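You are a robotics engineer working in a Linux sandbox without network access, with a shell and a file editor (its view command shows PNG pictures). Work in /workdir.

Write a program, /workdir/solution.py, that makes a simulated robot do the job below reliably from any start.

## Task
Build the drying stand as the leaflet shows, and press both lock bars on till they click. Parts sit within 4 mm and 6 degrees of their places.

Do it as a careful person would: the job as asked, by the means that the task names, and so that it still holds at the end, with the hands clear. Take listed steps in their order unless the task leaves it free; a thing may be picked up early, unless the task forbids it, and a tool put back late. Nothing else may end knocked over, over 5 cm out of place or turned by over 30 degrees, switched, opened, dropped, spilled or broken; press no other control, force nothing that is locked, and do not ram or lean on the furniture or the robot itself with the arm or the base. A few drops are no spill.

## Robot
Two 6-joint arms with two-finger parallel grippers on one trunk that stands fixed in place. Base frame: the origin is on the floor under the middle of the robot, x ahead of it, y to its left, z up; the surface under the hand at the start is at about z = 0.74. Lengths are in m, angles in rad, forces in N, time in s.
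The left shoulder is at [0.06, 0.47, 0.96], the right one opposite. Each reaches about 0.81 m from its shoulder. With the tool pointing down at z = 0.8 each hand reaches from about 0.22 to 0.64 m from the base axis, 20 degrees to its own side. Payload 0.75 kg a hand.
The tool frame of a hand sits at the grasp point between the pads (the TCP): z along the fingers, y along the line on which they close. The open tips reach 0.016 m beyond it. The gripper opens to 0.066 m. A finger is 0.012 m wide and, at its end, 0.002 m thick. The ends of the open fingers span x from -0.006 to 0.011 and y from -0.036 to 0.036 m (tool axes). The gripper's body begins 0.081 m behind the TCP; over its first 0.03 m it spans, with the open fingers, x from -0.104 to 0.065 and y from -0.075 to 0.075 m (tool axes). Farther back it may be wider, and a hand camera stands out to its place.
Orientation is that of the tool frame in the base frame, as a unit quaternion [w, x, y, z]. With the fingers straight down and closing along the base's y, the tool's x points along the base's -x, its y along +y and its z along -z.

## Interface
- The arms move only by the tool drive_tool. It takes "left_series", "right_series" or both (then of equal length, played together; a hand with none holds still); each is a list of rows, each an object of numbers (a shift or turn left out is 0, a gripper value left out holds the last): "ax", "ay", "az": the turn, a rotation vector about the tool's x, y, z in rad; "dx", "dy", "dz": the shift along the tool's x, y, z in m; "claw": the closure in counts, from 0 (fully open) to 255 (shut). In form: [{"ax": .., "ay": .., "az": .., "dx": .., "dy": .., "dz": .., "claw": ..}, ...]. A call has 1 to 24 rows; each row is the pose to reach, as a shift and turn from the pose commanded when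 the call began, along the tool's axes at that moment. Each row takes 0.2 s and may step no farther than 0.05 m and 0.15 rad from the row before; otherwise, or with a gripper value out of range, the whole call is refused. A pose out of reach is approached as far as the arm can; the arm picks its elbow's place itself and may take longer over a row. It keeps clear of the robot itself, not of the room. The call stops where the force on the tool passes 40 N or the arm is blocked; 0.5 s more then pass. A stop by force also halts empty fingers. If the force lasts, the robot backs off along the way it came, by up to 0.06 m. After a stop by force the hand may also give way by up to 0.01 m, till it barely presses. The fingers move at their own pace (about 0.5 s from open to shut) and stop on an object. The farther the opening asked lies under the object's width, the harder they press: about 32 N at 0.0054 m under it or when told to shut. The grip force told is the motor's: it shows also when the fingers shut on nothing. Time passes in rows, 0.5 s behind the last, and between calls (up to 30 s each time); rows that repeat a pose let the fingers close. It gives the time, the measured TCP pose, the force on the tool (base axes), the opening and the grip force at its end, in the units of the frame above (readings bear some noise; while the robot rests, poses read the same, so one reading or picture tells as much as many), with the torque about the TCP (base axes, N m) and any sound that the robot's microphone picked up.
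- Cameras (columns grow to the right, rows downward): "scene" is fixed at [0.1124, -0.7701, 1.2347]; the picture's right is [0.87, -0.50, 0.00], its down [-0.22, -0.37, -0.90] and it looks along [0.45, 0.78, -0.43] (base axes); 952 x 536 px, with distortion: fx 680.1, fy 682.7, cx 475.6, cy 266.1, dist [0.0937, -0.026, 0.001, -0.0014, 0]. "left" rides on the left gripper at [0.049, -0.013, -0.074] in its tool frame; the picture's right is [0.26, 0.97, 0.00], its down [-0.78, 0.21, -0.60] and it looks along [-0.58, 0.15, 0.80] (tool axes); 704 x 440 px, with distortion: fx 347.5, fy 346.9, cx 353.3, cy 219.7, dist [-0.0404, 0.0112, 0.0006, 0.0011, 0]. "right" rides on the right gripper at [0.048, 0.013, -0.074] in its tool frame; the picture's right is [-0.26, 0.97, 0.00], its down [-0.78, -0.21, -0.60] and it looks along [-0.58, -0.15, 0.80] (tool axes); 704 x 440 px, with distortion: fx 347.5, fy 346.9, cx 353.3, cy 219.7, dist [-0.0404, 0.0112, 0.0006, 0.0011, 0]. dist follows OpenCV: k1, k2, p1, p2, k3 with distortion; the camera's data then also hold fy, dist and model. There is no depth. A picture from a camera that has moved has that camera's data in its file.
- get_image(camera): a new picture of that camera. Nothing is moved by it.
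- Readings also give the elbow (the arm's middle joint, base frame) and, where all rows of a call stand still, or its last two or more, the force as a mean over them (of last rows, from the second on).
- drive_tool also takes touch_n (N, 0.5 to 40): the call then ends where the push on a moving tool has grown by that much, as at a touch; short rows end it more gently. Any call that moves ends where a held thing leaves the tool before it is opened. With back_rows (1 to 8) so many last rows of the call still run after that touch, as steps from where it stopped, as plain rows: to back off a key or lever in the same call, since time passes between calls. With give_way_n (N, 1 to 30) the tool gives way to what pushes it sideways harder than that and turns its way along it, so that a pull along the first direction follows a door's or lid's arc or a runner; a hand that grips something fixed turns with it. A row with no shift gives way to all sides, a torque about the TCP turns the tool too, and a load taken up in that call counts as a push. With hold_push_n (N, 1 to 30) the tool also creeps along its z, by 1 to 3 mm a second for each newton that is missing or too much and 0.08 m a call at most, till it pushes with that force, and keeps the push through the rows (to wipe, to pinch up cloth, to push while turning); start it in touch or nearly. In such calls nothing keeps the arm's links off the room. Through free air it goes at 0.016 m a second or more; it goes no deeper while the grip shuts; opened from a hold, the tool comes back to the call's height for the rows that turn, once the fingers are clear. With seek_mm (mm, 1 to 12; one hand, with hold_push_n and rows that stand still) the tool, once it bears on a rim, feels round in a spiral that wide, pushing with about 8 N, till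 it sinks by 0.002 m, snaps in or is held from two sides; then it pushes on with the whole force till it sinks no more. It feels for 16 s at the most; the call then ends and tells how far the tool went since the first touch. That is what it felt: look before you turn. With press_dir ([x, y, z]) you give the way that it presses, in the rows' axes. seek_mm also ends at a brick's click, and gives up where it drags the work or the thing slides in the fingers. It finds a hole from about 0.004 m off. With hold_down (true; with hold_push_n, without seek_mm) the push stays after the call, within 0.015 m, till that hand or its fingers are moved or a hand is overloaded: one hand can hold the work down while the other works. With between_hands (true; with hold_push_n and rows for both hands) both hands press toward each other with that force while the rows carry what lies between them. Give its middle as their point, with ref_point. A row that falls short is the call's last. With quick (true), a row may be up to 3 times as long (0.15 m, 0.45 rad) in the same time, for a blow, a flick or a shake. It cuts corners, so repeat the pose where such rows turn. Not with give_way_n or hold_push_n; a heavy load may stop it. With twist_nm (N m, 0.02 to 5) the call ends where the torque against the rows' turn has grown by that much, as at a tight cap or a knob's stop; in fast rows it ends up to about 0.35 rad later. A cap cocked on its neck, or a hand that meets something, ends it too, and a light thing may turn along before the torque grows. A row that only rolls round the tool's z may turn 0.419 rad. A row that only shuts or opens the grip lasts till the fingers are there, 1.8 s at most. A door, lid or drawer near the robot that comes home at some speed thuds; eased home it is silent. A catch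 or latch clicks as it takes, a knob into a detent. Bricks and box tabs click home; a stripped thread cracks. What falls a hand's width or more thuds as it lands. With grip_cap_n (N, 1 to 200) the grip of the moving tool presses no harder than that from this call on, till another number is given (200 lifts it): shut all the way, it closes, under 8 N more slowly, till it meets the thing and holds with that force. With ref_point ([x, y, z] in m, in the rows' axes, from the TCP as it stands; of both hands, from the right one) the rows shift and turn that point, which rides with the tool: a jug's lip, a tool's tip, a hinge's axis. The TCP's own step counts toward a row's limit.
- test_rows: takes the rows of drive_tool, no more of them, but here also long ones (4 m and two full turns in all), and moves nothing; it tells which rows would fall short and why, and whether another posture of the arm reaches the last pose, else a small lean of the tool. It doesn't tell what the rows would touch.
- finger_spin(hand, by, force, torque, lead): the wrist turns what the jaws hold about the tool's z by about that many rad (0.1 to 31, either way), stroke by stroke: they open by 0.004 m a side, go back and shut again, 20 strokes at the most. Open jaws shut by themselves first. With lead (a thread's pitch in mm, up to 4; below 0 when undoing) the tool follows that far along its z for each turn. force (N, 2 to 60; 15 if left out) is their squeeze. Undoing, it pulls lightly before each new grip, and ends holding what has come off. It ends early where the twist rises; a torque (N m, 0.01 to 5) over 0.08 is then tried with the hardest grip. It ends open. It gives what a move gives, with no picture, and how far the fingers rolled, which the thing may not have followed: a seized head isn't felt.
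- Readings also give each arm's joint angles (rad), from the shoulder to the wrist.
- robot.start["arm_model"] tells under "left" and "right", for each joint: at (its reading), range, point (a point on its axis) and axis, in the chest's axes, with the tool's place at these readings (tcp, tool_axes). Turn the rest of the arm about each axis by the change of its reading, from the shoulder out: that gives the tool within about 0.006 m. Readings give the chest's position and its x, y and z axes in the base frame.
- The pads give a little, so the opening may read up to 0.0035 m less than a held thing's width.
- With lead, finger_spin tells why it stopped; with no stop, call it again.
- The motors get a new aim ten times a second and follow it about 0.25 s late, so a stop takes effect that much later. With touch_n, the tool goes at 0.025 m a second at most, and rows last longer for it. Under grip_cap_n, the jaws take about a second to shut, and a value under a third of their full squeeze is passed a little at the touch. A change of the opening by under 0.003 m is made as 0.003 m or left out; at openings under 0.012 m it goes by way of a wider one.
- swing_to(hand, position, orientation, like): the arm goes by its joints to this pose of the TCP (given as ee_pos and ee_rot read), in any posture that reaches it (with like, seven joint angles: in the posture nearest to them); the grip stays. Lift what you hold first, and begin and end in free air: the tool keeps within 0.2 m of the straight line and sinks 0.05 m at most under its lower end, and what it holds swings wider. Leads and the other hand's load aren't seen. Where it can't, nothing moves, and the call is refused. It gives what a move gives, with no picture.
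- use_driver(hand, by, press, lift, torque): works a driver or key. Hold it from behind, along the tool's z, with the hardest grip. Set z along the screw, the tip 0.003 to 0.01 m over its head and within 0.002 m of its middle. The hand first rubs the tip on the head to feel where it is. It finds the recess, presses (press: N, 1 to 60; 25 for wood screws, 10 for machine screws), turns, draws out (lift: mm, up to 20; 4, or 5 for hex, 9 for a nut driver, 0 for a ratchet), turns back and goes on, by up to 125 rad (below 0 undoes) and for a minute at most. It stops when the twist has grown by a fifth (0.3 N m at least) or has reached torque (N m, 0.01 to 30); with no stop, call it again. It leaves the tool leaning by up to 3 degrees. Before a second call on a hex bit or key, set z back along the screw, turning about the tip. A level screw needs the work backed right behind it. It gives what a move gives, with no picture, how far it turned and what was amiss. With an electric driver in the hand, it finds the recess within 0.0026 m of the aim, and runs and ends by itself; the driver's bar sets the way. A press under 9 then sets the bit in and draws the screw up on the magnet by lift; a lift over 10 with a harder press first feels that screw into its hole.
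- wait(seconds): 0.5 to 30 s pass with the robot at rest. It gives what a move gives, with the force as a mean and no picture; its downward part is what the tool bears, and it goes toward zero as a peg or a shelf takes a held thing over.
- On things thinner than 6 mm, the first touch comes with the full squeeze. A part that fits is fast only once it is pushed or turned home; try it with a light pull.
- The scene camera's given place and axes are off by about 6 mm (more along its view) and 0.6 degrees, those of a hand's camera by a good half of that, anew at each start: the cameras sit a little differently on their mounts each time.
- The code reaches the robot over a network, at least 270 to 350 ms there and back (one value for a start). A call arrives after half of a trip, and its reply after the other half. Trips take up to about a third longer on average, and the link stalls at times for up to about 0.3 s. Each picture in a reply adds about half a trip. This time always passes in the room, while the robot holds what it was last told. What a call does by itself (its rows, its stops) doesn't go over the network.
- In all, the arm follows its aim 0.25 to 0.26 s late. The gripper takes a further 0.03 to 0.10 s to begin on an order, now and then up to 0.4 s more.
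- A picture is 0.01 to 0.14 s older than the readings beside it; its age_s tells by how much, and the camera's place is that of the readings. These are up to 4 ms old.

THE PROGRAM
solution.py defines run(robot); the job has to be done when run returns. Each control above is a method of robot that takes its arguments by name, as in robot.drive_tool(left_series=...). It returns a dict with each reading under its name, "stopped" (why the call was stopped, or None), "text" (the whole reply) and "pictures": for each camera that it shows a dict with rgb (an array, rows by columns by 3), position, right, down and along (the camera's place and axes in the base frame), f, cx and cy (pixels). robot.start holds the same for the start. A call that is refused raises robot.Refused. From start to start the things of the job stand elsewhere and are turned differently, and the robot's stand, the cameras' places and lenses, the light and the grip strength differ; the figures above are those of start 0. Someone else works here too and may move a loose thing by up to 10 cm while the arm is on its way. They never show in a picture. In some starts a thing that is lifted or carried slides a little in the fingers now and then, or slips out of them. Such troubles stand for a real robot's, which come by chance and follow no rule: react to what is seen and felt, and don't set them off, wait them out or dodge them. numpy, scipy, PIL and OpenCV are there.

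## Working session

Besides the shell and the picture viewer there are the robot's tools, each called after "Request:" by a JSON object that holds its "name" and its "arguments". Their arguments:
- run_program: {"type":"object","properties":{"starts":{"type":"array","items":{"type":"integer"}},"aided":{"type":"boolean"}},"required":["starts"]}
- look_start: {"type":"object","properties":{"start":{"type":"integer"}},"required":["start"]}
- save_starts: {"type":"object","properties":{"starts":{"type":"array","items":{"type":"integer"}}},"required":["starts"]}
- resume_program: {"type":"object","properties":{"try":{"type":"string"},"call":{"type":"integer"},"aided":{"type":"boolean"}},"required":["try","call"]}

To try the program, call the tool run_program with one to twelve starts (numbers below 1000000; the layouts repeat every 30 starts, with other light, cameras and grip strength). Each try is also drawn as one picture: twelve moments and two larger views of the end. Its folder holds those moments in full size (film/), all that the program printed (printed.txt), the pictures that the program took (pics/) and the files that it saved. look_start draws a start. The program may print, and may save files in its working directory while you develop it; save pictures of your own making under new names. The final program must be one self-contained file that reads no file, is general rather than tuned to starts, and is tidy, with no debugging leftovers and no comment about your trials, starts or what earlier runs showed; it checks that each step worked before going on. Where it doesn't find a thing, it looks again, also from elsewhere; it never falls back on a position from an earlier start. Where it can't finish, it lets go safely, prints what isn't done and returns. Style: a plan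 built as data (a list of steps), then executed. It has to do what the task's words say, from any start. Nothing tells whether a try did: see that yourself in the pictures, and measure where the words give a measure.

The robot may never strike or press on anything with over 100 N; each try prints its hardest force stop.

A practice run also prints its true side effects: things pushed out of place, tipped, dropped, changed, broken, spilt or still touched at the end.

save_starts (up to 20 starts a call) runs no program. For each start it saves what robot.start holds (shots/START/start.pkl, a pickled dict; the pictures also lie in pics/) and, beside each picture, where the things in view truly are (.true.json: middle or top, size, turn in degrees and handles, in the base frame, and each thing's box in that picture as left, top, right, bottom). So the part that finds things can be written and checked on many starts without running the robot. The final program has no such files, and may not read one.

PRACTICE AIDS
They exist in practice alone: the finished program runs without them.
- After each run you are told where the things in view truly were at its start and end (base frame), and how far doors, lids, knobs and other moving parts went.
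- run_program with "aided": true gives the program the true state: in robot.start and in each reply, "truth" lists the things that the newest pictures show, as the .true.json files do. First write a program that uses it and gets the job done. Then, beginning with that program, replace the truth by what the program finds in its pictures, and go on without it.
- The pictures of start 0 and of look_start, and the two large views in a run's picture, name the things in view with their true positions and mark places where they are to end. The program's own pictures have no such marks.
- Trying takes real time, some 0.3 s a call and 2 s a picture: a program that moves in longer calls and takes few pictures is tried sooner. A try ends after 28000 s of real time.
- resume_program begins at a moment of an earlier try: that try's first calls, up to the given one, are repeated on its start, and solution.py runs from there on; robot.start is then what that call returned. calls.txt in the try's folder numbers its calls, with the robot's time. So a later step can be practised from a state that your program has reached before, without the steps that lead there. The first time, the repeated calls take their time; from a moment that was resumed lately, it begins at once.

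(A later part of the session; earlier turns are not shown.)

```bash
cd /workdir/dev && cat src/a_* src/b_* src/c_* src/d_*
```

```text
"""Builds the drying stand: tray, two uprights, four rails, two lock bars.

The poses of the parts, the cameras and the arms' reading errors are kept in
one Kalman filter that is fed by matching the parts' outlines to pictures.
The job is a list of steps (PLAN, at the end); each step is looked at before
it is done and checked afterwards.
"""
import collections
import itertools

import cv2
import numpy as np
from scipy.spatial import ConvexHull
from scipy.spatial.distance import cdist
from scipy.spatial.transform import Rotation

cv2.setNumThreads(1)

MM = 0.001
DEG = np.pi / 180
TABLE_Z = 0.74
UP = np.array([0.0, 0.0, 1.0])
IDENTITY = np.eye(4)


# --------------------------------------------------------------------------
# Poses (4 x 4 matrices, or stacks of them) and twists (shift, turn)
# --------------------------------------------------------------------------

def shift(x=0.0, y=0.0, z=0.0):
    pose = np.zeros(np.broadcast(x, y, z).shape + (4, 4)) + IDENTITY
    pose[..., 0, 3], pose[..., 1, 3], pose[..., 2, 3] = x, y, z
    return pose


def turn(axis, angle):
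    i, j = {"x": (1, 2), "y": (2, 0), "z": (0, 1)}[axis]
    pose = np.zeros(np.shape(angle) + (4, 4)) + IDENTITY
    pose[..., i, i] = pose[..., j, j] = np.cos(angle)
    pose[..., j, i] = np.sin(angle)
    pose[..., i, j] = -pose[..., j, i]
    return pose


def invert(pose):
    inverse = pose.copy()
    inverse[..., :3, :3] = pose[..., :3, :3].swapaxes(-1, -2)
    inverse[..., :3, 3:] = -inverse[..., :3, :3] @ pose[..., :3, 3:]
    return inverse


def products(*factors):
    """All products of one pose from each factor, as one stack of poses."""
    poses = IDENTITY[None]
    for factor in factors:
        poses = (poses[:, None] @ np.reshape(factor, (-1, 4, 4))).reshape(-1, 4, 4)
    return poses


def batches(array, size=10000):
    return np.array_split(array, 1 + len(array) // size)


def degrees(*values):
    return np.radians(np.hstack(values))


def from_twist(twist):
    pose = shift(*twist[:3])
    pose[:3, :3] = cv2.Rodrigues(np.array(twist[3:], float))[0]
    return pose


def to_twist(pose):
    return np.r_[pose[:3, 3], cv2.Rodrigues(pose[:3, :3].copy())[0].ravel()]


def apply(pose, points):
    if pose.ndim > 2:
        rows = pose[..., :3, :].reshape(-1, 4)
        return (rows[:, :3] @ np.transpose(points) + rows[:, 3:]).reshape(*pose.shape[:-2], 3, len(points)).swapaxes(-1, -2)
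    return np.asarray(points, float) @ pose[:3, :3].T + pose[:3, 3]


def adjoint(pose):
    """Maps a twist in the pose's own axes to one about the world's origin."""
    out = np.zeros((6, 6))
    out[:3, :3] = out[3:, 3:] = pose[:3, :3]
    out[:3, 3:] = np.cross(pose[:3, 3], pose[:3, :3].T).T
    return out


def between(start, end, share):
    return start @ from_twist(share * to_twist(invert(start) @ end))


def apart(one, other):
    """Distance and angle between two poses."""
    twist = to_twist(invert(one) @ other)
    return np.linalg.norm(twist[:3]), np.linalg.norm(twist[3:])


def heading(pose, axis=0):
    return np.arctan2(pose[1, axis], pose[0, axis])


def wrap(angle):
    return (angle + np.pi) % (2 * np.pi) - np.pi


def unit(vectors):
    return vectors / (np.linalg.norm(vectors, axis=-1, keepdims=True) + 1e-12)


def dot(one, other):
    return (one * other).sum(-1)


def step(value):
    return 0.5 + 0.5 * np.tanh(0.5 * value)


def spread(shifts, turns):
    """Covariance of a twist from its deviations in mm and degrees."""
    return np.diag(np.r_[np.ones(3) * shifts * MM, np.ones(3) * turns * DEG] ** 2)


def own_axes(pose, covariance):
    """A twist's covariance, given along the world's axes, along the pose's."""
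    both = np.kron(np.eye(2), pose[:3, :3])
    return both.T @ covariance @ both


# --------------------------------------------------------------------------
# The parts' shapes
# --------------------------------------------------------------------------

BOARD = np.array([390, 560, 6]) * MM
BASE = np.array([240, 132, 24]) * MM
TRAY = np.array([160, 110, 14]) * MM
HANDLE = np.array([40, 10, 28]) * MM
BAR = np.array([16, 130, 14]) * MM
SLOT_X = 100 * MM
SLOT_DEPTH = 18 * MM
RECESS_DEPTH = 5 * MM
UPRIGHT_THICK = 12 * MM
STEM_WIDTH = 44 * MM
UPRIGHT_TOP = 158 * MM
PEG_HEIGHT = 7 * MM
NOTCH_Z = 144 * MM
NOTCH_Y = np.array([-48, -16, 16, 48]) * MM
RAIL_RADIUS = 5 * MM
KNOB_RADIUS = 8 * MM
SAMPLE_STEP = 1.5 * MM
PROBE_STEP = 12 * MM


def rectangle(length, width, radius=0.0):
    """Counter-clockwise outline, with rounded corners if a radius is given."""
    points = []
    for quarter, signs in enumerate([(1, 1), (-1, 1), (-1, -1), (1, -1)]):
        centre = np.multiply(signs, [length / 2 - radius, width / 2 - radius])
        for angle in (quarter + np.linspace(0, 1, 4 if radius else 1)) * np.pi / 2:
            points.append(centre + radius * np.array([np.cos(angle), np.sin(angle)]))
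    return np.array(points)


def lift(outline, height):
    return np.c_[outline, np.full(len(outline), height)]


def along(start, end, spacing=SAMPLE_STEP):
    count = max(1, round(np.linalg.norm(end - start) / spacing))
    return start + np.outer((np.arange(count) + 0.5) / count, end - start)


def thinning_rank(count):
    """Numbers in [0, 1) such that those below any bound lie evenly spread."""
    return np.arange(count) * 0.6180339887 % 1


class Shape:
    """Edge samples, rods and convex solids of a rigid thing, in its own axes.

    An edge sample holds its point, its tangent, the normals of the two faces
    that meet there and a vector across each of these faces.
    """

    def __init__(self, colour=None, margin=0.0):
        self.colour = colour
        self.margin = margin
        self.edges = np.zeros((0, 6, 3))
        self.is_rim = np.zeros(0, bool)
        self.rods, self.solids = [], []
        self.planes = np.zeros((0, 12, 4))
        self.vertices = np.zeros((0, 3))
        self.probes = np.zeros((0, 3))
        self.middle, self.half, self.radius = np.zeros(3), np.zeros(3), 0.0

    def edge(self, start, end, normals, across, rim=False):
        rest = [unit(end - start), *normals, *across]
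        samples = np.array([[point, *rest] for point in along(start, end)])
        self.edges = np.concatenate([self.edges, samples])
        self.is_rim = np.r_[self.is_rim, np.full(len(samples), rim)]

    def solid(self, points):
        self.solids.append(points)
        hull = ConvexHull(points)
        planes = hull.equations.round(6)
        self.planes = np.concatenate([self.planes, [np.resize(np.unique(planes, axis=0), (12, 4))]])
        self.vertices = np.concatenate([self.vertices, points])
        self.middle = (self.vertices.min(0) + self.vertices.max(0)) / 2
        self.half = self.vertices.max(0) - self.middle
        self.radius = np.linalg.norm(self.vertices - self.middle, axis=1).max()
        probes = [self.probes, points]
        for face, neighbours in enumerate(hull.neighbors):
            for corner, other in enumerate(neighbours):
                if face < other and (planes[face] != planes[other]).any():
                    start, end = points[np.delete(hull.simplices[face], corner)]
                    count = int(min(np.linalg.norm(end - start) / PROBE_STEP, 12))
                    probes.append(np.linspace(start, end, count + 2)[1:-1])
        self.probes = np.concatenate(probes)
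        return self

    def box(self, xs, ys, zs, frame=IDENTITY):
        """A solid between bounds given in mm."""
        return self.solid(apply(frame, np.array(list(itertools.product(xs, ys, zs))) * MM))

    def distance(self, points):
        """A lower bound of the points' distances to the solids; negative within."""
        return (self.planes[..., :3] @ points.T + self.planes[..., 3:]).max(1).min(0)

    def beside(self, points, distance):
        """Which points lie within a distance of the box around the shape."""
        within = np.abs(points - self.middle) < self.half + distance
        return within[..., 0] & within[..., 1] & within[..., 2]

    def slab(self, outline, low, high, frame=IDENTITY):
        return self.solid(apply(frame, np.r_[lift(outline, low), lift(outline, high)]))

    def prism(self, outline, low, high, frame=IDENTITY):
        axis = frame[:3, 2]
        rise = axis * (high - low)
        ring = apply(frame, lift(outline, low))
        for before, start, end in zip(np.roll(ring, 1, 0), ring, np.roll(ring, -1, 0)):
            out, out_before = unit(np.cross([end - start, start - before], axis))
            across = -out * min(30 * MM, np.ptp(ring @ out))
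            self.edge(start, end, (-axis, out), (across, rise))
            self.edge(start + rise, end + rise, (axis, out), (across, -rise))
            if out @ out_before < 0.75:
                self.edge(start, start + rise, (out_before, out), (before - start, end - start))
        return self

    def block(self, size, radius=0.0, low=0.0):
        self.prism(rectangle(*size[:2], radius), low, size[2])
        return self.slab(rectangle(*size[:2], radius)[[0, 3, 4, 7, 8, 11, 12, 15] if radius else ...], low, size[2])

    def pocket(self, outline, height, depth):
        ring = lift(outline, height)
        for start, end in zip(ring, np.roll(ring, -1, 0)):
            out = unit(np.cross(end - start, UP))
            self.edge(start, end, (UP, -out), (out * 10 * MM, -UP * depth), rim=True)

    def rod(self, start, end, radius):
        """A cylinder along x."""
        self.rods.append((start, end, radius))
        angles = np.arange(8) * np.pi / 4
        return self.slab(radius * np.c_[np.cos(angles), np.sin(angles)], start, end, turn("y", np.pi / 2))

    def outline(self, eye):
        """The edges that face an eye, as columns: point, tangent, vector across
        the face within, across the face beyond, difference of their normals,
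        whether the shape ends there, and a rank for thinning."""
        point, tangent, normal_a, normal_b, across_a, across_b = self.edges.transpose(1, 0, 2)
        sees_a, sees_b = dot(normal_a, eye - point) > 0, dot(normal_b, eye - point) > 0
        both = (sees_a & sees_b)[:, None]
        columns = [point, tangent, np.where(sees_a[:, None], across_a, across_b), across_b * both,
                   np.where(self.is_rim[:, None], normal_a, (normal_a - normal_b) * both),
                   ~both[:, 0] & ~self.is_rim, thinning_rank(len(point))]
        parts = [[column[sees_a | sees_b] for column in columns]]
        axis = np.array([1.0, 0.0, 0.0])
        radial = eye * [0, 1, 1]
        toward, side = unit(radial), unit(np.cross(axis, radial))
        for start, end, radius in self.rods:
            near = min(radius / (np.linalg.norm(radial) + 1e-9), 0.9)
            lines = []
            for sign in (1, -1):
                out = radius * (near * toward + sign * np.sqrt(1 - near ** 2) * side)
                lines.append((along(axis * start, axis * end) + out, axis, -2 * out))
            if start * end > 0:
                tip = max(start, end, key=abs)
                bulge = -toward if (eye[0] - tip) * tip > 0 else toward
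                for angle in np.linspace(-0.9, 0.9, 9):
                    out = np.cos(angle) * bulge + np.sin(angle) * side
                    rim = axis * tip + (radius - 1.0 * MM) * out
                    lines.append((rim[None], np.cross(axis, out), -axis * np.sign(tip) * (end - start)))
            for points, direction, across in lines:
                zero = np.zeros_like(points)
                parts.append([points, zero + direction, zero + across, zero, zero,
                              np.ones(len(points), bool), thinning_rank(len(points))])
        return [np.concatenate(column) for column in zip(*parts)]


def base_shape():
    shape = Shape("wood").block(BASE, 8 * MM)
    for side in (1, -1):
        shape.pocket(rectangle(13 * MM, 45 * MM) + [side * SLOT_X, 0], BASE[2], SLOT_DEPTH)
    return shape


def tray_shape():
    shape = Shape("teal").block(TRAY, 8 * MM)
    return shape.slab(rectangle(*HANDLE[:2]), 0, HANDLE[2])


def upright_shape():
    half = [(22, 0), (22, 106), (65, 130), (65, 158)]
    for notch in (48, 16):
        half += [(notch + 8, 158), (notch + 5.5, 155), (notch + 5.5, 144),
                 (notch - 5.5, 144), (notch - 5.5, 155), (notch - 8, 158)]
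    frame = turn("y", np.pi / 2) @ turn("z", np.pi / 2)
    faces = (-UPRIGHT_THICK / 2, UPRIGHT_THICK / 2, frame)

    def mirrored(points):
        return np.r_[points, np.multiply(points, [-1, 1])[::-1]] * MM

    shape = Shape("white").prism(mirrored(half), *faces)
    shape.slab(mirrored(half[:2]), *faces).slab(mirrored(half[1:3] + [(65, 144)]), *faces)
    for middle, width in [(0, 21), (32, 21), (-32, 21), (59.25, 11.5), (-59.25, 11.5)]:
        shape.slab((rectangle(width, 14) + [middle, 150]) * MM, *faces)
    return shape


def rail_shape():
    shape = Shape("wood").rod(-110 * MM, 110 * MM, RAIL_RADIUS)
    return shape.rod(110 * MM, 122 * MM, KNOB_RADIUS).rod(-122 * MM, -110 * MM, KNOB_RADIUS)


def board_shape():
    faces = (rectangle(*BOARD[:2]), -BOARD[2], 0.0)
    return Shape("grey").prism(*faces).slab(*faces)


def cradles_shape():
    """The two rows of blocks on the board that the rails come in."""
    return Shape(margin=4 * MM).box((-94, -82), (143, 273), (0, 12)).box((42, 54), (143, 273), (0, 12))


def finger_shape(side):
    """One finger in the tool's axes, as it stands with the gripper shut."""
    flip = np.array([1, side, 1]) * MM
    tip_front, tip_back, tip_outer = np.array([(7.5, 0.8, 16), (-2.5, 0.8, 16), (7.5, 1.1, 16)]) * flip
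    back, outer = np.array([(-20, 5.07, -40), (19.3, 24.5, -40)]) * flip
    shape = Shape("dark", margin=1.5 * MM)
    pad, ahead, wide = np.array([0.0, -side, 0.0]), np.array([1.0, 0.0, 0.0]), 10 * MM
    shape.edge(tip_front, tip_back, (pad, UP), (-UP * wide, -pad * wide))
    shape.edge(tip_back, 0.3 * tip_back + 0.7 * back, (pad, -ahead), (ahead * wide, -pad * wide))
    shape.edge(tip_outer, 0.4 * tip_outer + 0.6 * outer, (ahead, UP), (pad * wide, -ahead * wide))
    shape.solid(np.array([(7.5, 0.8, 16), (-2.5, 0.8, 16), (7.5, 2, 16), (-2.5, 2, 16),
                          (20, 2, -43), (-21, 5, -43), (20, 25, -43), (-21, 25, -43)]) * flip)
    knuckle = [(20, -43), (28, -49), (32, -56), (31, -63), (20, -82), (-20, -82), (-21, -43)]
    return shape.solid(np.array([(x, y, z) for x, z in knuckle for y in (3, 25)]) * flip)


def hand_shape(mount):
    """The gripper's body, with its camera and the bracket on its back, in the tool's axes."""
    shape = Shape(margin=4 * MM).box((-35, 40), (-71, 71), (-105, -79)).box((-35, 35), (-35, 35), (-225, -105))
    shape.box((-13, 13), (-13, 13), (-20, 0), mount)
    return shape.box((-22, 55), (-22, 22), (-30, 1), shift(-82.5 * MM, 0, -104.5 * MM) @ turn("y", 25 * DEG))


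def link_shapes():
    return [Shape(margin=8 * MM).box(xs, (-35, 35), (-30, 320)) for xs in [(-70, 30), (-28, 28)]]


def trunk_shape():
    shape = Shape(margin=5 * MM).box((-300, 185), (-600, 600), (0, 835))
< truncated lines 378-417 >
...k] = covariance
        return block

    def substitute(self, block, rows):
        """Makes a block's errors the given linear function of all errors."""
        change = np.eye(len(self.mean))
        change[block] = rows
        self.cov = change @ self.cov @ change.T

    def measure(self, rows, misses, variances):
        gain = self.cov @ rows.T @ np.linalg.inv(rows @ self.cov @ rows.T + np.diag(variances))
        self.mean = self.mean + gain @ misses
        self.cov = self.cov - gain @ rows @ self.cov
        self.cov = (self.cov + self.cov.T) / 2


class Frame:
    """A frame in its parent (or the world): nominal pose times an estimated twist."""

    def __init__(self, belief, nominal, covariance=np.zeros((0, 0)), parent=None, shape=None):
        self.belief = belief
        self.nominal = nominal
        self.parent = parent
        self.shape = shape
        self.block = belief.extend(covariance)
        self.basis = np.eye(6, len(covariance))

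    @property
    def local(self):
        return self.nominal @ from_twist(self.basis @ self.belief.mean[self.block])

    @property
    def pose(self):
        return self.parent.pose @ self.local if self.parent else self.local

    def jacobian(self):
        """The frame's twist about the world's origin for each entry of the belief."""
        rows = self.parent.jacobian() if self.parent else np.zeros((6, len(self.belief.mean)))
        rows[:, self.block] += adjoint(self.pose) @ self.basis
        return rows

    def rows(self, other=None):
        """The same along its own axes, against another frame."""
        return adjoint(invert(self.pose)) @ (self.jacobian() - (other.jacobian() if other else 0))

    def doubt(self, other=None):
        rows = self.rows(other)
        return rows @ self.belief.cov @ rows.T

    def attach(self, parent):
        """Rides with another parent from now on."""
        pose = self.pose
        self.belief.substitute(self.block, self.rows(parent))
        self.parent = parent
        self.put(pose)

    def put(self, pose, covariance=None):
        """Sets the pose; with a covariance, all that was known of it is forgotten."""
        self.nominal = invert(self.parent.pose) @ pose if self.parent else pose
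        self.belief.mean[self.block] = 0
        if covariance is not None:
            self.belief.substitute(self.block, 0)
            self.loosen(covariance)

    def loosen(self, covariance):
        self.belief.cov[self.block, self.block] += covariance


# --------------------------------------------------------------------------
# Pictures, and matching outlines to them
# --------------------------------------------------------------------------

COLOUR_AXES = np.array([[0.4, 0.4, 0.2], [1.2, -1.2, 0.0], [0.5, 0.5, -1.0]], np.float32)
BOARD_TINT = np.array([0.86, 1.0, 1.11])


class Picture:
    """A picture with its lens, its camera's frame and how well each pixel fits each colour."""

    def __init__(self, data, camera):
        self.camera = camera
        self.focal = np.array([data["f"], data.get("fy", data["f"])])
        self.centre = np.array([data["cx"], data["cy"]])
        self.dist = np.array(data.get("dist", np.zeros(5)), float)
        self.rgb = cv2.GaussianBlur(np.asarray(data["rgb"], np.float32), (0, 0), 0.7)
        self.size = np.array(self.rgb.shape[1::-1])
        self.colours = {}

    def classify(self, grey):
        """Colour maps, balanced by the colour that the board has in this picture."""
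        balanced = self.rgb * (80 * BOARD_TINT / grey).astype(np.float32)
        red, green, blue = cv2.split(balanced)
        high, low = np.maximum(np.maximum(red, green), blue), np.minimum(np.minimum(red, green), blue)
        teal = step(((green - red) / (green + 15) - np.interp(green, [90, 170], [0.27, 0.14]).astype(np.float32)) / 0.025)
        warmth = (red - blue) / (high + 15)
        neutral = step((0.14 - (high - low) / (high + 1)) / 0.02)
        self.colours = {
            "teal": teal,
            "wood": step((warmth - 0.22) / 0.04) * step(((red - green) / (red + 15) - 0.06) / 0.02),
            "white": neutral * step((low - 105) / 8),
            "shaded white": neutral * (0.65 * step((low - 52) / 5) + 0.35 * step((low - 105) / 8)),
            "grey": step((-0.06 - warmth) / 0.025) * (1 - teal) * step((high - 45) / 5) * step((140 - high) / 8),
            "dark": step((52 - high) / 5) * step((16 - high + low) / 3),
        }

    def likeness(self, thing):
        """The colour map that best tells a thing from what is around it."""
        if thing.parent and thing.shape is SHAPES["upright"]:
            return self.colours["shaded white"]
        if thing.parent or thing.shape is not SHAPES["rail"]:
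            return self.colours[thing.shape.colour]
        distance = np.linalg.norm(thing.pose[:3, 3] - self.camera.pose[:3, 3])
        width = int(1.3 ** np.ceil(np.log(5 * RAIL_RADIUS * self.focal[0] / distance) / np.log(1.3)))
        if width not in self.colours:
            self.colours[width] = self.colours["wood"] * (0.25 + 0.75 * ridges(self.rgb[..., 0].copy(), width))
        return self.colours[width]

    def project(self, points):
        """Pixels of world points, and their depths."""
        seen = apply(invert(self.camera.pose), points)
        depth = seen[..., 2]
        x, y = np.moveaxis(seen[..., :2] / np.maximum(depth, 1e-3)[..., None], -1, 0)
        k1, k2, p1, p2, k3 = self.dist
        square = np.minimum(x * x + y * y, 2.0)
        radial = 1 + square * (k1 + square * (k2 + square * k3))
        bent = np.stack([x * radial + 2 * p1 * x * y + p2 * (square + 2 * x * x),
                         y * radial + p1 * (square + 2 * y * y) + 2 * p2 * x * y], -1)
        return bent * self.focal + self.centre, depth

    def slopes(self, points):
        """Pixels of world points, and how they change as the points shift."""
        pixels, depth = self.project(points[:, None] + np.r_[np.zeros((1, 3)), np.eye(3) * 1e-5])
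        return pixels[:, 0], (pixels[:, 1:] - pixels[:, :1]).transpose(0, 2, 1) / 1e-5, depth[:, 0]

    def holds(self, pixels, border=4):
        return ((pixels > border) & (pixels < self.size - 1 - border)).all(-1)


def sample(image, pixels):
    """Interpolated values at a two-dimensional array of pixels; zero outside."""
    return cv2.remap(image, np.clip(pixels, -9, 9999).astype(np.float32), None, cv2.INTER_LINEAR)


def ridges(light, width):
    """How clearly each pixel is part of a bright strip that is under this wide."""
    rise = cv2.morphologyEx(light, cv2.MORPH_TOPHAT, np.ones((width | 1,) * 2, np.uint8))
    return np.clip(rise / (light + 10) / 0.15, 0, 1)


def hidden(points, eye, things):
    """Which points have a solid between them and the eye."""
    blocked = np.zeros(len(points), bool)
    for thing in things:
        shape, into = thing.shape, invert(thing.pose)
        starts, end = apply(into, points), apply(into, eye)
        passes = np.linalg.norm(np.cross(unit(starts - end), shape.middle - end), axis=1)
        near = ~blocked & (passes < shape.radius + shape.margin)
        if not near.any():
            continue
        normals, offsets = shape.planes[..., :3], shape.planes[..., 3] - shape.margin + 0.3 * MM
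        first = np.tensordot(starts[near], normals, (1, 2)) + offsets
        rate = normals @ end + offsets - first
        share = -first / np.where(np.abs(rate) < 1e-9, 1e-9, rate)
        enter = np.where(rate <= -1e-9, share, 0).max(-1)
        leave = np.where(rate > -1e-9, share, 1).min(-1)
        blocked[near] = (np.maximum(enter, 0) < np.minimum(leave, 1)).any(-1)
    return blocked


class Sighting:
    """The edges of one thing that one picture should show."""

    def __init__(self, picture, thing, solids, border=4, spacing=4.0):
        self.picture, self.thing, self.colour = picture, thing, picture.likeness(thing)
        pose, eye = thing.pose, picture.camera.pose[:3, 3]
        point, tangent, within, beyond, shade, ends, rank = thing.shape.outline(apply(invert(pose), eye))
        pixels, slopes, depth = picture.slopes(apply(pose, point))
        slopes = slopes @ pose[:3, :3]
        run = np.einsum("nij,nj->ni", slopes, tangent)
        across = np.einsum("ni,nij->nj", unit(run[:, ::-1] * [1, -1]), slopes)
        width_in, width_out = np.abs(dot(across, within)), np.abs(dot(across, beyond))
        keep = (depth > 10 * MM) & picture.holds(pixels, border)
        keep &= rank * spacing < np.linalg.norm(run, axis=1) * SAMPLE_STEP
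        keep &= np.maximum(width_in, width_out) > 3.0
        others = [solid for solid in solids if solid is not thing] + ([] if thing.shape.margin else [thing])
        keep[keep] = ~hidden(apply(pose, point[keep]), eye, others)
        # A face seen edge-on merges with its neighbour's edge.
        sliver = np.where(beyond.any(1), np.minimum(width_in, width_out), np.inf) <= 3.0
        swap = (sliver & (width_out > width_in))[:, None]
        self.points, self.tangents = point[keep], tangent[keep]
        self.within = np.where(swap, beyond, within)[keep]
        self.ends = (ends | sliver)[keep]
        self.brighter = np.where(sliver, 0, shade @ pose[2, :3])[keep]
        self.trust = np.where(sliver, 1 / (1 + 0.3 * np.minimum(width_in, width_out) ** 2), 1)[keep]
        self.found = np.zeros(len(self.points))

    def __len__(self):
        return len(self.points)

    def lay_out(self):
        """Pixels, outward normals and pixel motion for a twist in the thing's axes."""
        pose = self.thing.pose
        pixels, slopes, _ = self.picture.slopes(apply(pose, self.points))
        slopes = slopes @ pose[:3, :3]
        normals = unit(np.einsum("nij,nj->ni", slopes, self.tangents)[:, ::-1] * [1, -1])
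        normals *= -np.sign(np.einsum("ni,nij,nj->n", normals, slopes, self.within))[:, None]
        return pixels, normals, np.concatenate([slopes, np.cross(self.points[:, None], slopes)], -1)

    def match(self, width):
        """Looks across each edge sample, about a width of pixels far, for the edge.
        Gives the information matrix and vector for the thing's twist."""
        pixels, normals, motion = self.lay_out()
        reach = int(np.ceil(2.5 * width)) + 3
        offsets = np.arange(-reach, reach + 1.0)
        line = pixels[:, None] + offsets[None, :, None] * normals[:, None]
        side = (normals[:, ::-1] * [1.3, -1.3])[:, None]
        rgb = sum(sample(self.picture.rgb, line + k * side) for k in (-1, 0, 1)) / 3
        colour = sample(self.colour, line)
        change = (rgb[:, 2:] - rgb[:, :-2]) @ COLOUR_AXES.T
        strength = np.linalg.norm(change, axis=-1)
        before, middle, after = strength[:, :-2], strength[:, 1:-1], strength[:, 2:]
        peak = (middle >= before) & (middle > after) & self.picture.holds(line[:, 2:-2], 2)
        place = offsets[2:-2] + np.clip(0.5 * (after - before) / (2 * middle - before - after + 1e-6), -0.5, 0.5)
        contrast = middle / (rgb[:, 2:-2].mean(-1) + 30)
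        inside, outside = colour[:, :-4], colour[:, 4:]
        darkens = change[:, 1:-1, 0] * self.brighter[:, None] < 0.25 * middle
        fits = np.where(self.ends[:, None], (0.15 + 0.85 * inside) * (1 - 0.7 * outside),
                        (0.15 + 0.85 * np.maximum(inside, outside)) * np.where(darkens, 1, 0.1))
        quality = peak * fits * contrast ** 3 / (contrast ** 3 + 0.1 ** 3)
        score = quality * np.exp(-0.5 * (place / width) ** 2)
        rows = np.arange(len(self))
        best = (score * np.sqrt(contrast)).argmax(1)
        miss, score = place[rows, best], score[rows, best]
        self.found = score / (score + 0.12)
        weight = self.found * self.trust * np.minimum(contrast[rows, best] / 0.2, 1) / max(width, 1.2) ** 2
        # The last column lets a bright or dark outline swell as a whole.
        slope = np.c_[np.einsum("ni,nij->nj", normals, motion), np.where(self.ends, 1, np.sign(self.brighter.round(1)))]
        matrix, vector = slope.T @ (slope * weight[:, None]), slope.T @ (weight * miss)
        swell = matrix[:6, 6] / (matrix[6, 6] + 1 / 0.35 ** 2)
        matrix, vector = matrix[:6, :6] - np.outer(swell, matrix[6, :6]), vector[:6] - swell * vector[6]
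        # Errors that all samples share do not average out.
        damping = 1 / (1 + weight.sum() / 60)
        return matrix * damping, vector * damping


def search(belief, sightings, rows, rng):
    """Moves the belief, along what the given rows leave open, to where the
    colours within and beyond the outlines agree best with the pictures."""
    covariance = rows @ belief.cov @ rows.T + 1e-12 * np.eye(len(rows))
    modes = belief.cov @ rows.T @ np.linalg.inv(np.linalg.cholesky(covariance)).T
    layers = []
    for sighting in sightings:
        pixels, normals, motion = (array[sighting.ends] for array in sighting.lay_out())
        if len(pixels) > 5:
            pick = slice(None, None, 1 + len(pixels) // 90)
            moves = motion[pick] @ sighting.thing.rows(sighting.picture.camera) @ modes
            layers.append((sighting.colour, pixels[pick], normals[pick], moves))
    if not layers:
        return
    moves = np.concatenate([layer[3].reshape(-1, len(rows)) for layer in layers])
    best, scatter = np.zeros(len(rows)), np.eye(len(rows)) * 1.5
    for count in [1500] + [400] * 7:
        width = np.sqrt(dot(moves @ scatter, moves).mean())
        if width < 2.0:
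            break
        tries = rng.multivariate_normal(best, scatter, count, method="cholesky")
        tries[0] = best
        score = -0.5 * dot(tries, tries)
        for colour, pixels, normals, motion in layers:
            moved = pixels + np.tensordot(tries, motion, (1, 2))
            for gap in (2.0, np.clip(0.5 * width, 3.0, 9.0)):
                within, beyond = sample(colour, moved - gap * normals), sample(colour, moved + gap * normals)
                score += 0.5 * (within * (1.2 - beyond) - 0.2 * beyond).sum(1)
        elite = tries[np.argsort(-score)[:25]]
        best, scatter = elite[0], np.cov(elite.T) * 1.2 + 1e-9 * np.eye(len(rows))
    seen = np.linalg.inv(np.eye(len(rows)) + moves.T @ moves / len(moves) * 10)
    belief.mean = belief.mean + modes @ best
    belief.cov = belief.cov - modes @ (np.eye(len(rows)) - seen) @ modes.T


def refine(belief, prior, sightings, widths):
    """Iterated Kalman update from a prior (mean, covariance) by the edges."""
    mean, covariance = prior
    posterior = covariance
    for width in widths:
        matrix, vector = np.zeros_like(covariance), np.zeros_like(mean)
        for sighting in sightings:
            part, pull = sighting.match(width)
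            rows = sighting.thing.rows(sighting.picture.camera)
            matrix += rows.T @ part @ rows
            vector += rows.T @ pull
        posterior = np.linalg.solve(np.eye(len(mean)) + covariance @ matrix, covariance)
        belief.mean = mean + posterior @ (vector + matrix @ (belief.mean - mean))
    belief.cov = (posterior + posterior.T) / 2
```

```bash
cd /workdir/dev && cat src/f_*
```

```text
# --------------------------------------------------------------------------
# The world: finding things and keeping track of them
# --------------------------------------------------------------------------

KIT = {"base": 1, "tray": 1, "upright": 2, "bar": 2, "rail": 4}
LYING = {"board": IDENTITY, "base": IDENTITY, "tray": IDENTITY, "bar": turn("z", np.pi / 2), "rail": shift(z=8 * MM),
         "upright": shift(-88 * MM, 0, UPRIGHT_THICK / 2) @ turn("y", np.pi / 2)}
BOARD_Z = TABLE_Z + BOARD[2]

# The parts' places in the base's axes.
SLOT_FLOOR = BASE[2] - SLOT_DEPTH
SLOTS = shift([SLOT_X, -SLOT_X], 0, SLOT_FLOOR)
SEATS = {"tray": shift(z=[BASE[2] - RECESS_DEPTH]), "upright": SLOTS,
         "rail": shift(0, NOTCH_Y, SLOT_FLOOR + NOTCH_Z + RAIL_RADIUS), "bar": SLOTS @ shift(z=UPRIGHT_TOP)}


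class Evidence:
    """How much of a thing's outline was found: in all, and on each of its four flanks."""

    def __init__(self, sightings, thing):
        found, self.counts = np.zeros(4), np.zeros(4)
        level = np.sort(np.argsort(np.abs(thing.pose[2, :3]))[:2])
        for sighting in sightings:
            if sighting.thing is thing:
                _, normals, motion = sighting.lay_out()
                axis = np.abs(np.einsum("ni,nij->nj", normals, motion[..., level])).argmax(1)
                beyond = (sighting.points - thing.shape.middle)[np.arange(len(axis)), level[axis]] > 0
                found += np.bincount(2 * axis + beyond, sighting.found, 4)
                self.counts += np.bincount(2 * axis + beyond, minlength=4)
        self.count = self.counts.sum()
        self.share, self.shares = found.sum() / max(self.count, 1), found / np.maximum(self.counts, 1)
        weakest = self.shares[self.counts > 8].min(initial=1)
        self.sure = self.share > 0.58 and weakest > 0.2
        self.likely = self.share > 0.42 and self.shares[self.counts > 0.2 * self.count].min() > 0.15
        self.absent = self.share < 0.25 and self.count > 60

    def shows(self, flanks, count, share):
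        """Whether so many flanks are in view with so many samples, each with that share of them found."""
        shares = self.shares[self.counts >= count]
        return len(shares) >= flanks and shares.min() > share


def footprint(shape, pose, cell):
    """A shape seen from above, on a grid that is centred on the world's origin."""
    half = int(np.abs(apply(pose, shape.vertices)[:, :2]).max() / cell) + 8
    mask = np.zeros((2 * half + 1,) * 2, np.uint8)
    for solid in shape.solids:
        corners = (apply(pose, solid)[:, 1::-1] / cell + half) * 16
        cv2.fillConvexPoly(mask, cv2.convexHull(corners.round().astype(np.int32)), 1, shift=4)
    return mask


def lies_within(part, other):
    """Whether the core of a part is inside another; the hollow base and tray are left out."""
    core = apply(invert(other.pose) @ part.pose, np.array([solid.mean(0) for solid in part.shape.solids]))
    return {part.kind, other.kind}.isdisjoint(["base", "tray"]) and other.shape.distance(core).min() < 0


class Thing(Frame):
    def __init__(self, belief, kind):
        super().__init__(belief, IDENTITY, spread(0, 0), shape=SHAPES[kind])
        self.kind = kind
        self.found = self.dropped = False
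        self.holder = None

    def unsettle(self, millimetres, angle, tipped=False):
        """Allows for its having slid and turned, between the fingers or on whatever it lies on."""
        if self.holder:
            into = adjoint(invert(self.local))
            self.loosen(into @ spread(millimetres * np.array([1, 0.2, 1]), angle * np.array([0.4, 2, 0.4])) @ into.T)
        else:
            rise = 1.0 if tipped else 0.5 if self.parent else {"board": 0.0, "rail": 0.5}.get(self.kind, 0.06)
            self.loosen(own_axes(self.pose, spread(millimetres * np.array([1, 1, rise]), angle * np.array([rise, rise, 1]))))

    def lay(self, pose, millimetres, angle):
        """Takes it to lie loose, near this pose."""
        self.parent = self.holder = None
        self.put(pose, spread(0, 0))
        self.unsettle(millimetres, angle)

    def pinch(self, arm, hold):
        """Takes it to ride in a hand, whose pads have centred and squared it."""
        offset = to_twist(invert(arm.hand.pose) @ self.pose @ hold) * [1, 0, 1, 0, 1, 0]
        self.parent, self.holder = arm.hand, arm
        self.put(arm.hand.pose @ from_twist(offset) @ invert(hold), spread(0, 0))
        self.unsettle(1.5, 1)


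class World:
    def __init__(self):
        self.belief = Belief()
        self.rng = np.random.default_rng(0)
        self.arms = {name: ArmModel(self.belief, name) for name in ("left", "right")}
        self.greys, self.lenses = {}, {}
        self.phantoms, self.misses = [], []
        self.board = Thing(self.belief, "board")
        self.board.put(shift(0.47, 0, BOARD_Z))
        self.parts = [Thing(self.belief, kind) for kind, count in KIT.items() for _ in range(count)]
        self.base = self.parts[0]
        self.surroundings = Frame(self.belief, IDENTITY, parent=self.board, shape=surroundings_shape())
        self.cradles = Frame(self.belief, IDENTITY, parent=self.board, shape=cradles_shape())
        self.first_belief = self.belief.state
        self.shaken = False

    def forget(self):
        """Gives up all that was learnt of the arms, and takes all things to be lost."""
        for thing in [self.board, *self.parts]:
            thing.put(thing.pose)
            thing.found = False
        self.belief.state = self.first_belief
        self.shaken = False
        self.phantoms.clear()

    def known(self):
        return [thing for thing in [self.board, *self.parts] if thing.found]

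    def lost(self, *kinds):
        """The things of these kinds that are not found; those that were on the stand come last."""
        things = [thing for thing in [self.board, *self.parts] if thing.kind in kinds and not thing.found]
        return sorted(things, key=lambda thing: thing.parent is self.base)

    def overhang(self, points):
        """How far points lie beyond the board's edge."""
        return (np.abs(apply(invert(self.board.pose), points)[..., :2]) - BOARD[:2] / 2).max(-1)

    def screens(self, picture):
        """All that may hide something in a picture."""
        bodies = [body for arm in self.arms.values() for body in arm.bodies if body is not picture.camera.parent]
        return [TRUNK, *bodies, *(part for part in self.parts if part.found)]

    def develop(self, arm, data):
        """Makes a Picture whose colours are balanced on the board."""
        picture = self.lenses[arm] = Picture(data, arm.camera)
        points = apply(self.board.pose, (self.rng.random((900, 3)) - 0.5) * BOARD * [1, 1, 0])
        pixels, depth = picture.project(points)
        shown = picture.holds(pixels) & (depth > 0) & ~hidden(points, picture.camera.pose[:3, 3], self.screens(picture))
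        colours = sample(picture.rgb, pixels[None])[0][shown]
        tint = colours / BOARD_TINT
        colours = colours[(np.ptp(tint, axis=1) < 0.25 * tint[:, 1]) & (tint[:, 1] > 35) & (tint[:, 1] < 150)]
        if len(colours) > 20:
            self.greys[arm] = np.quantile(colours, 0.6, axis=0)
        picture.classify(self.greys.get(arm, 80 * BOARD_TINT))
        return picture

    def sight(self, pictures, things):
        sightings = [Sighting(picture, thing, self.screens(picture)) for picture in pictures for thing in things]
        return [sighting for sighting in sightings if len(sighting) > 5]

    def aim_camera(self, arm, picture):
        """Finds how a hand's camera sits on its mount from the fingers in its picture."""
        prior = self.belief.state
        search(self.belief, self.sight([picture], arm.fingers), arm.camera.rows(arm.hand), self.rng)
        refine(self.belief, prior, self.sight([picture], arm.fingers), (4, 2, 1.2))

    def align(self, pictures, things):
        """One update of the belief by the edges of these things."""
        belief, prior = self.belief, self.belief.state
        sightings = self.sight(pictures, things)
        for picture in pictures:
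            landmarks = [each for each in sightings if each.picture is picture and not each.thing.holder]
            if len(landmarks) > 1:
                search(belief, landmarks, picture.camera.rows(max(landmarks, key=len).thing), self.rng)
        for thing in things:
            own = [sighting for sighting in sightings if sighting.thing is thing]
            if own:
                search(belief, own, thing.rows(max(own, key=len).picture.camera), self.rng)
        refine(belief, prior, sightings, (3.5, 2))
        sightings = self.sight(pictures, things)
        refine(belief, prior, sightings, (2, 1.2))
        return sightings

    def absorb(self, pictures, focus=None):
        """Updates the belief by new pictures, first by the things that are surely where they were."""
        prior, things = self.belief.state, self.known()
        sightings = self.align(pictures, things)
        verdicts = {thing: Evidence(sightings, thing) for thing in things}
        anchored = sum(verdict.count for verdict in verdicts.values() if verdict.sure) > 300
        doubtful = [thing for thing, verdict in verdicts.items()
                    if verdict.count and not verdict.sure and (anchored or thing is not self.board)]
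        if doubtful:
            doubtful = [thing for thing in things if thing in doubtful or thing.parent in doubtful]
            self.belief.state = prior
            sightings = self.align(pictures, [thing for thing in things if thing not in doubtful])
            for thing in doubtful:
                if thing.found:
                    sightings += self.reconsider(pictures, thing, 0.05 if thing is focus or thing.holder else 0.25)
        for rail in [thing for thing in self.known() if thing.kind == "rail" and thing.parent]:
            self.find_ends(pictures, rail)
        for first, second in itertools.combinations(self.known(), 2):
            if first.kind == second.kind and not (first.parent or second.parent) and lies_within(first, second):
                self.lose(first if second is focus else second)
        return sightings

    def reconsider(self, pictures, thing, lead):
        """Looks for a thing where it was, then nearby, then tipped; a new pose needs a lead
        in the share of the outline found. A part that is clearly not there counts as lost."""
        prior = self.belief.state
        sightings = self.align(pictures, [thing])
        stayed, posterior = Evidence(sightings, thing), self.belief.state
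        enough = 250 if thing is self.board else 100 if thing.parent is self.base else 40
        if not stayed.sure and stayed.count > 40:
            for millimetres, angle, tipped, flanks in [(10, 5, False, 2), (30, 8, False, 3), (8, 6, thing.kind in SEATS, 3)]:
                self.belief.state = prior
                thing.unsettle(millimetres, angle, tipped)
                nearby = self.align(pictures, [thing])
                moved = Evidence(nearby, thing)
                better = moved.sure and moved.share > stayed.share + lead and moved.count > enough
                if better and (moved.counts >= 4).sum() >= flanks and self.is_possible(pictures[0], thing):
                    return nearby
        if stayed.likely or thing.holder:
            self.belief.state = posterior
            return sightings
        self.belief.state = prior
        if stayed.absent and thing is not self.board:
            self.lose(thing)
        return sightings

    def find_ends(self, pictures, rail):
        """Shifts a rail along itself, where its ends show far better that way."""
        sightings, nominal, offsets = self.sight(pictures, [rail]), rail.nominal, np.arange(-8, 9) * MM
        tips = np.concatenate([[], *(np.abs(sighting.tangents[:, 0]) for sighting in sightings)]) < 0.5
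        if tips.sum() < 6:
            return
        shares = []
        for offset in offsets:
            rail.nominal = nominal @ shift(offset)
            for sighting in sightings:
                sighting.match(1.2)
            shares.append(np.concatenate([sighting.found for sighting in sightings])[tips].mean())
        rail.nominal = nominal
        if max(shares) > np.compress(np.abs(offsets) < 1.5 * MM, shares).max() + 0.45:
            rail.nominal = nominal @ shift(offsets[np.argmax(shares)])
            rail.loosen(spread(np.array([2, 0, 0]), 0))
            refine(self.belief, self.belief.state, sightings, (1.2,))

    def try_seat(self, pictures, part, share):
        """Takes a part to be in the nearest seat after all, if more than this share of its outline shows there."""
        prior, nominal = self.belief.state, part.nominal
        part.put(min(self.base.pose @ SEATS[part.kind], key=lambda seat: apart(seat, part.pose)[0]), spread(0.7, 0.5))
        verdict = Evidence(self.align(pictures, [part]), part)
        if not (verdict.sure and verdict.count > 40 and verdict.share > share):
            self.belief.state, part.nominal = prior, nominal

    def lose(self, part):
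        for each in self.parts:
            each.found &= part not in (each, each.parent)
        self.shaken |= part is self.base

    def agrees(self, sightings):
        """Whether all flanks of the board that are in view, and the parts on the whole, were found."""
        board = Evidence(sightings, self.board)
        found = np.concatenate([np.ones(20), *(sighting.found for sighting in sightings if sighting.thing is not self.board)])
        return board.shares[board.counts > 25].min(initial=1) > 0.25 and found.mean() > 0.6

    def drop(self, part):
        """Takes a part to have left its hand, and to lie anyhow."""
        part.lay(part.pose, 10, 5)
        part.dropped = True
        self.lose(part)

    def is_possible(self, picture, thing):
        """Whether a thing lies neither within another, nor in one line of sight with another of its kind."""
        if thing is self.board:
            return True
        others = [other for other in self.parts if other.found and other is not thing]
        corners = apply(thing.pose, thing.shape.vertices)
        floors = self.board.pose[2, 3] - BOARD[2] * (self.overhang(corners) > -10 * MM)
        sunk = thing.parent is self.base and thing.local[2, 3] < SEATS[thing.kind][0, 2, 3] - 2.5 * MM
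        if sunk or (corners[:, 2] < floors - 4 * MM).any() or any(lies_within(thing, other) for other in others):
            return False
        eye, inner = picture.camera.pose[:3, 3], apply(thing.pose, (thing.shape.probes + thing.shape.middle) / 2)
        return hidden(2 * inner - eye, eye, [other for other in others if other.kind == thing.kind]).mean() < 0.6

    def colour_map(self, picture, kind, grid):
        """From above: how much each spot of a level grid looks like a lying
        thing of this kind (above zero) or unlike it (below); zero where unseen."""
        shape = SHAPES[kind]
        heights = apply(LYING[kind], shape.vertices)[:, 2]
        heights = [heights.mean()] if kind == "rail" else [heights.min(), min(heights.max(), 14 * MM)]
        looks, colour = 1.0, picture.colours[shape.colour]
        if kind == "base" and any(part.parent is self.base for part in self.parts):
            colour = np.maximum(colour, picture.colours["teal"])
        for height in heights:
            pixels, depth = picture.project(grid + height * UP)
            looks = np.minimum(looks, sample(colour, pixels))
        if kind == "rail":
            looks *= ridges(sample(picture.rgb[..., 0].copy(), pixels), 11)
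        coarse = grid[1::3, 1::3] + heights[-1] * UP
        blocked = hidden(coarse.reshape(-1, 3), picture.camera.pose[:3, 3], self.screens(picture))
        seen = cv2.resize(blocked.reshape(coarse.shape[:2]).astype(np.float32), grid.shape[1::-1]) == 0
        seen &= picture.holds(pixels) & (depth > 0)
        if kind == "base":
            seen &= self.overhang(grid) < 0
        return ((looks - 0.4) * seen).astype(np.float32)

    def grid(self, cell, reach):
        """Level points about the board's middle."""
        xs, ys = (np.arange(-each, each, cell) for each in reach)
        return np.stack(np.broadcast_arrays(xs[:, None], ys, 0.0), -1) + self.board.pose[:3, 3]

    def fill_board(self, picture):
        """Leaves only the largest cluster of grey regions in a picture's grey map, with its gaps filled."""
        grid = self.grid(3 * MM, (0.33, 0.48))
        grey = cv2.morphologyEx((self.colour_map(picture, "board", grid) > 0.4).astype(np.uint8), cv2.MORPH_OPEN, np.ones((3, 3)))
        labels = cv2.connectedComponents(cv2.dilate(grey, np.ones((9, 9))))[1] * grey
        points = grid[labels == 1 + np.bincount(labels.ravel(), minlength=2)[1:].argmax()]
        picture.colours["grey"] = np.zeros_like(picture.colours["grey"])
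        if len(points):
            cv2.fillConvexPoly(picture.colours["grey"], cv2.convexHull(picture.project(points)[0].astype(np.int32)), 1)

    def candidates(self, picture, kind, level):
        """Likely poses of a lying thing, the best first."""
        cell = {"board": 6, "rail": 2, "bar": 2}.get(kind, 3) * MM
        grid = self.grid(cell, (0.4, 0.55) if kind == "board" else (0.26, 0.42)) + level * UP
        looks = self.colour_map(picture, kind, grid)
        best, best_yaw = np.zeros_like(looks), np.zeros_like(looks)
        for yaw in degrees(np.arange(-90, 270 if kind == "upright" else 90, 2.5 if kind == "rail" else 6)):
            within = footprint(SHAPES[kind], turn("z", yaw) @ LYING[kind], cell)
            around = cv2.dilate(within, np.ones((3, 3)), iterations=4) - cv2.dilate(within, np.ones((3, 3)))
            kernel = (within / within.sum() - around / around.sum()).astype(np.float32)
            score = cv2.filter2D(looks, -1, kernel, borderType=cv2.BORDER_CONSTANT)
            best_yaw[score > best] = yaw
            best = np.maximum(best, score)
        length, width = np.ptp(apply(LYING[kind], SHAPES[kind].vertices), axis=0)[:2] / cell
        poses = []
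        while best.max() > 0.15 and len(poses) < 8:
            row, column = np.unravel_index(best.argmax(), best.shape)
            yaw = float(best_yaw[row, column])
            place, ray = grid[row, column], grid[row, column] - picture.camera.pose[:3, 3]
            drop = BOARD[2] if kind != "board" and self.overhang(place) > 4 * MM else 0.0
            poses.append(shift(*(place - ray * drop / ray[2])) @ turn("z", yaw) @ LYING[kind])
            cv2.ellipse(best, (int(column), int(row)), (int(0.7 * width), int(0.8 * length)), -yaw / DEG, 0, 360, 0, -1)
        return poses

    def confirm(self, picture, thing, pose, parent=None, tipped=False):
        """Takes a lost thing to be near this pose if its flanks show there."""
        prior, before = self.belief.state, (thing.nominal, thing.parent)
        thing.lay(pose, 0, 0)
        if parent:
            thing.parent = parent
            thing.put(pose)
        thing.unsettle(*((1.5, 1) if parent else (8, 8) if tipped else (5, 2) if thing.kind == "rail" else (10, 5)), tipped)
        verdict = Evidence(self.align([picture], [thing]), thing)
        demands = [(2, 4, 0.3)] if parent else [(4, 4, 0.43), (3, 8, 0.58)] if thing.kind == "rail" else [(3, 4, 0.3)]
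        middle = apply(thing.pose, [thing.shape.middle])
        refuted = any(phantom.shape is thing.shape and phantom.shape.distance(apply(invert(phantom.pose), middle))[0] < 5 * MM
                      for phantom in self.phantoms)
        thing.found = (verdict.count > 30 and verdict.share > 0.52 and any(verdict.shows(*demand) for demand in demands)
                       and self.is_possible(picture, thing) and not refuted)
        if not thing.found:
            self.belief.state = prior
            thing.nominal, thing.parent = before
        return thing.found

    def detect(self, picture, levels=()):
        """Looks for the lost things in their seats, all over the board and at further levels above it."""
        if not self.board.found:
            self.fill_board(picture)
            if not any(self.confirm(picture, self.board, pose) for pose in self.candidates(picture, "board", 0.0)[:1]):
                return
        for kind in KIT:
            for seat in SEATS.get(kind, []):
                if any(part.parent or part.dropped for part in self.lost(kind)):
                    self.confirm(picture, self.lost(kind)[-1], self.base.pose @ seat, self.base)
            for index, level in enumerate([0.0, *levels]):
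                for pose in self.candidates(picture, kind, level) if self.lost(kind) else []:
                    if kind == "base" and pose[:3, 0] @ self.base.pose[:3, 0] < 0:
                        pose = pose @ turn("z", np.pi)
                    if self.lost(kind):
                        self.confirm(picture, self.lost(kind)[0], pose, tipped=index > 0)
            if not self.base.found:
                return
```

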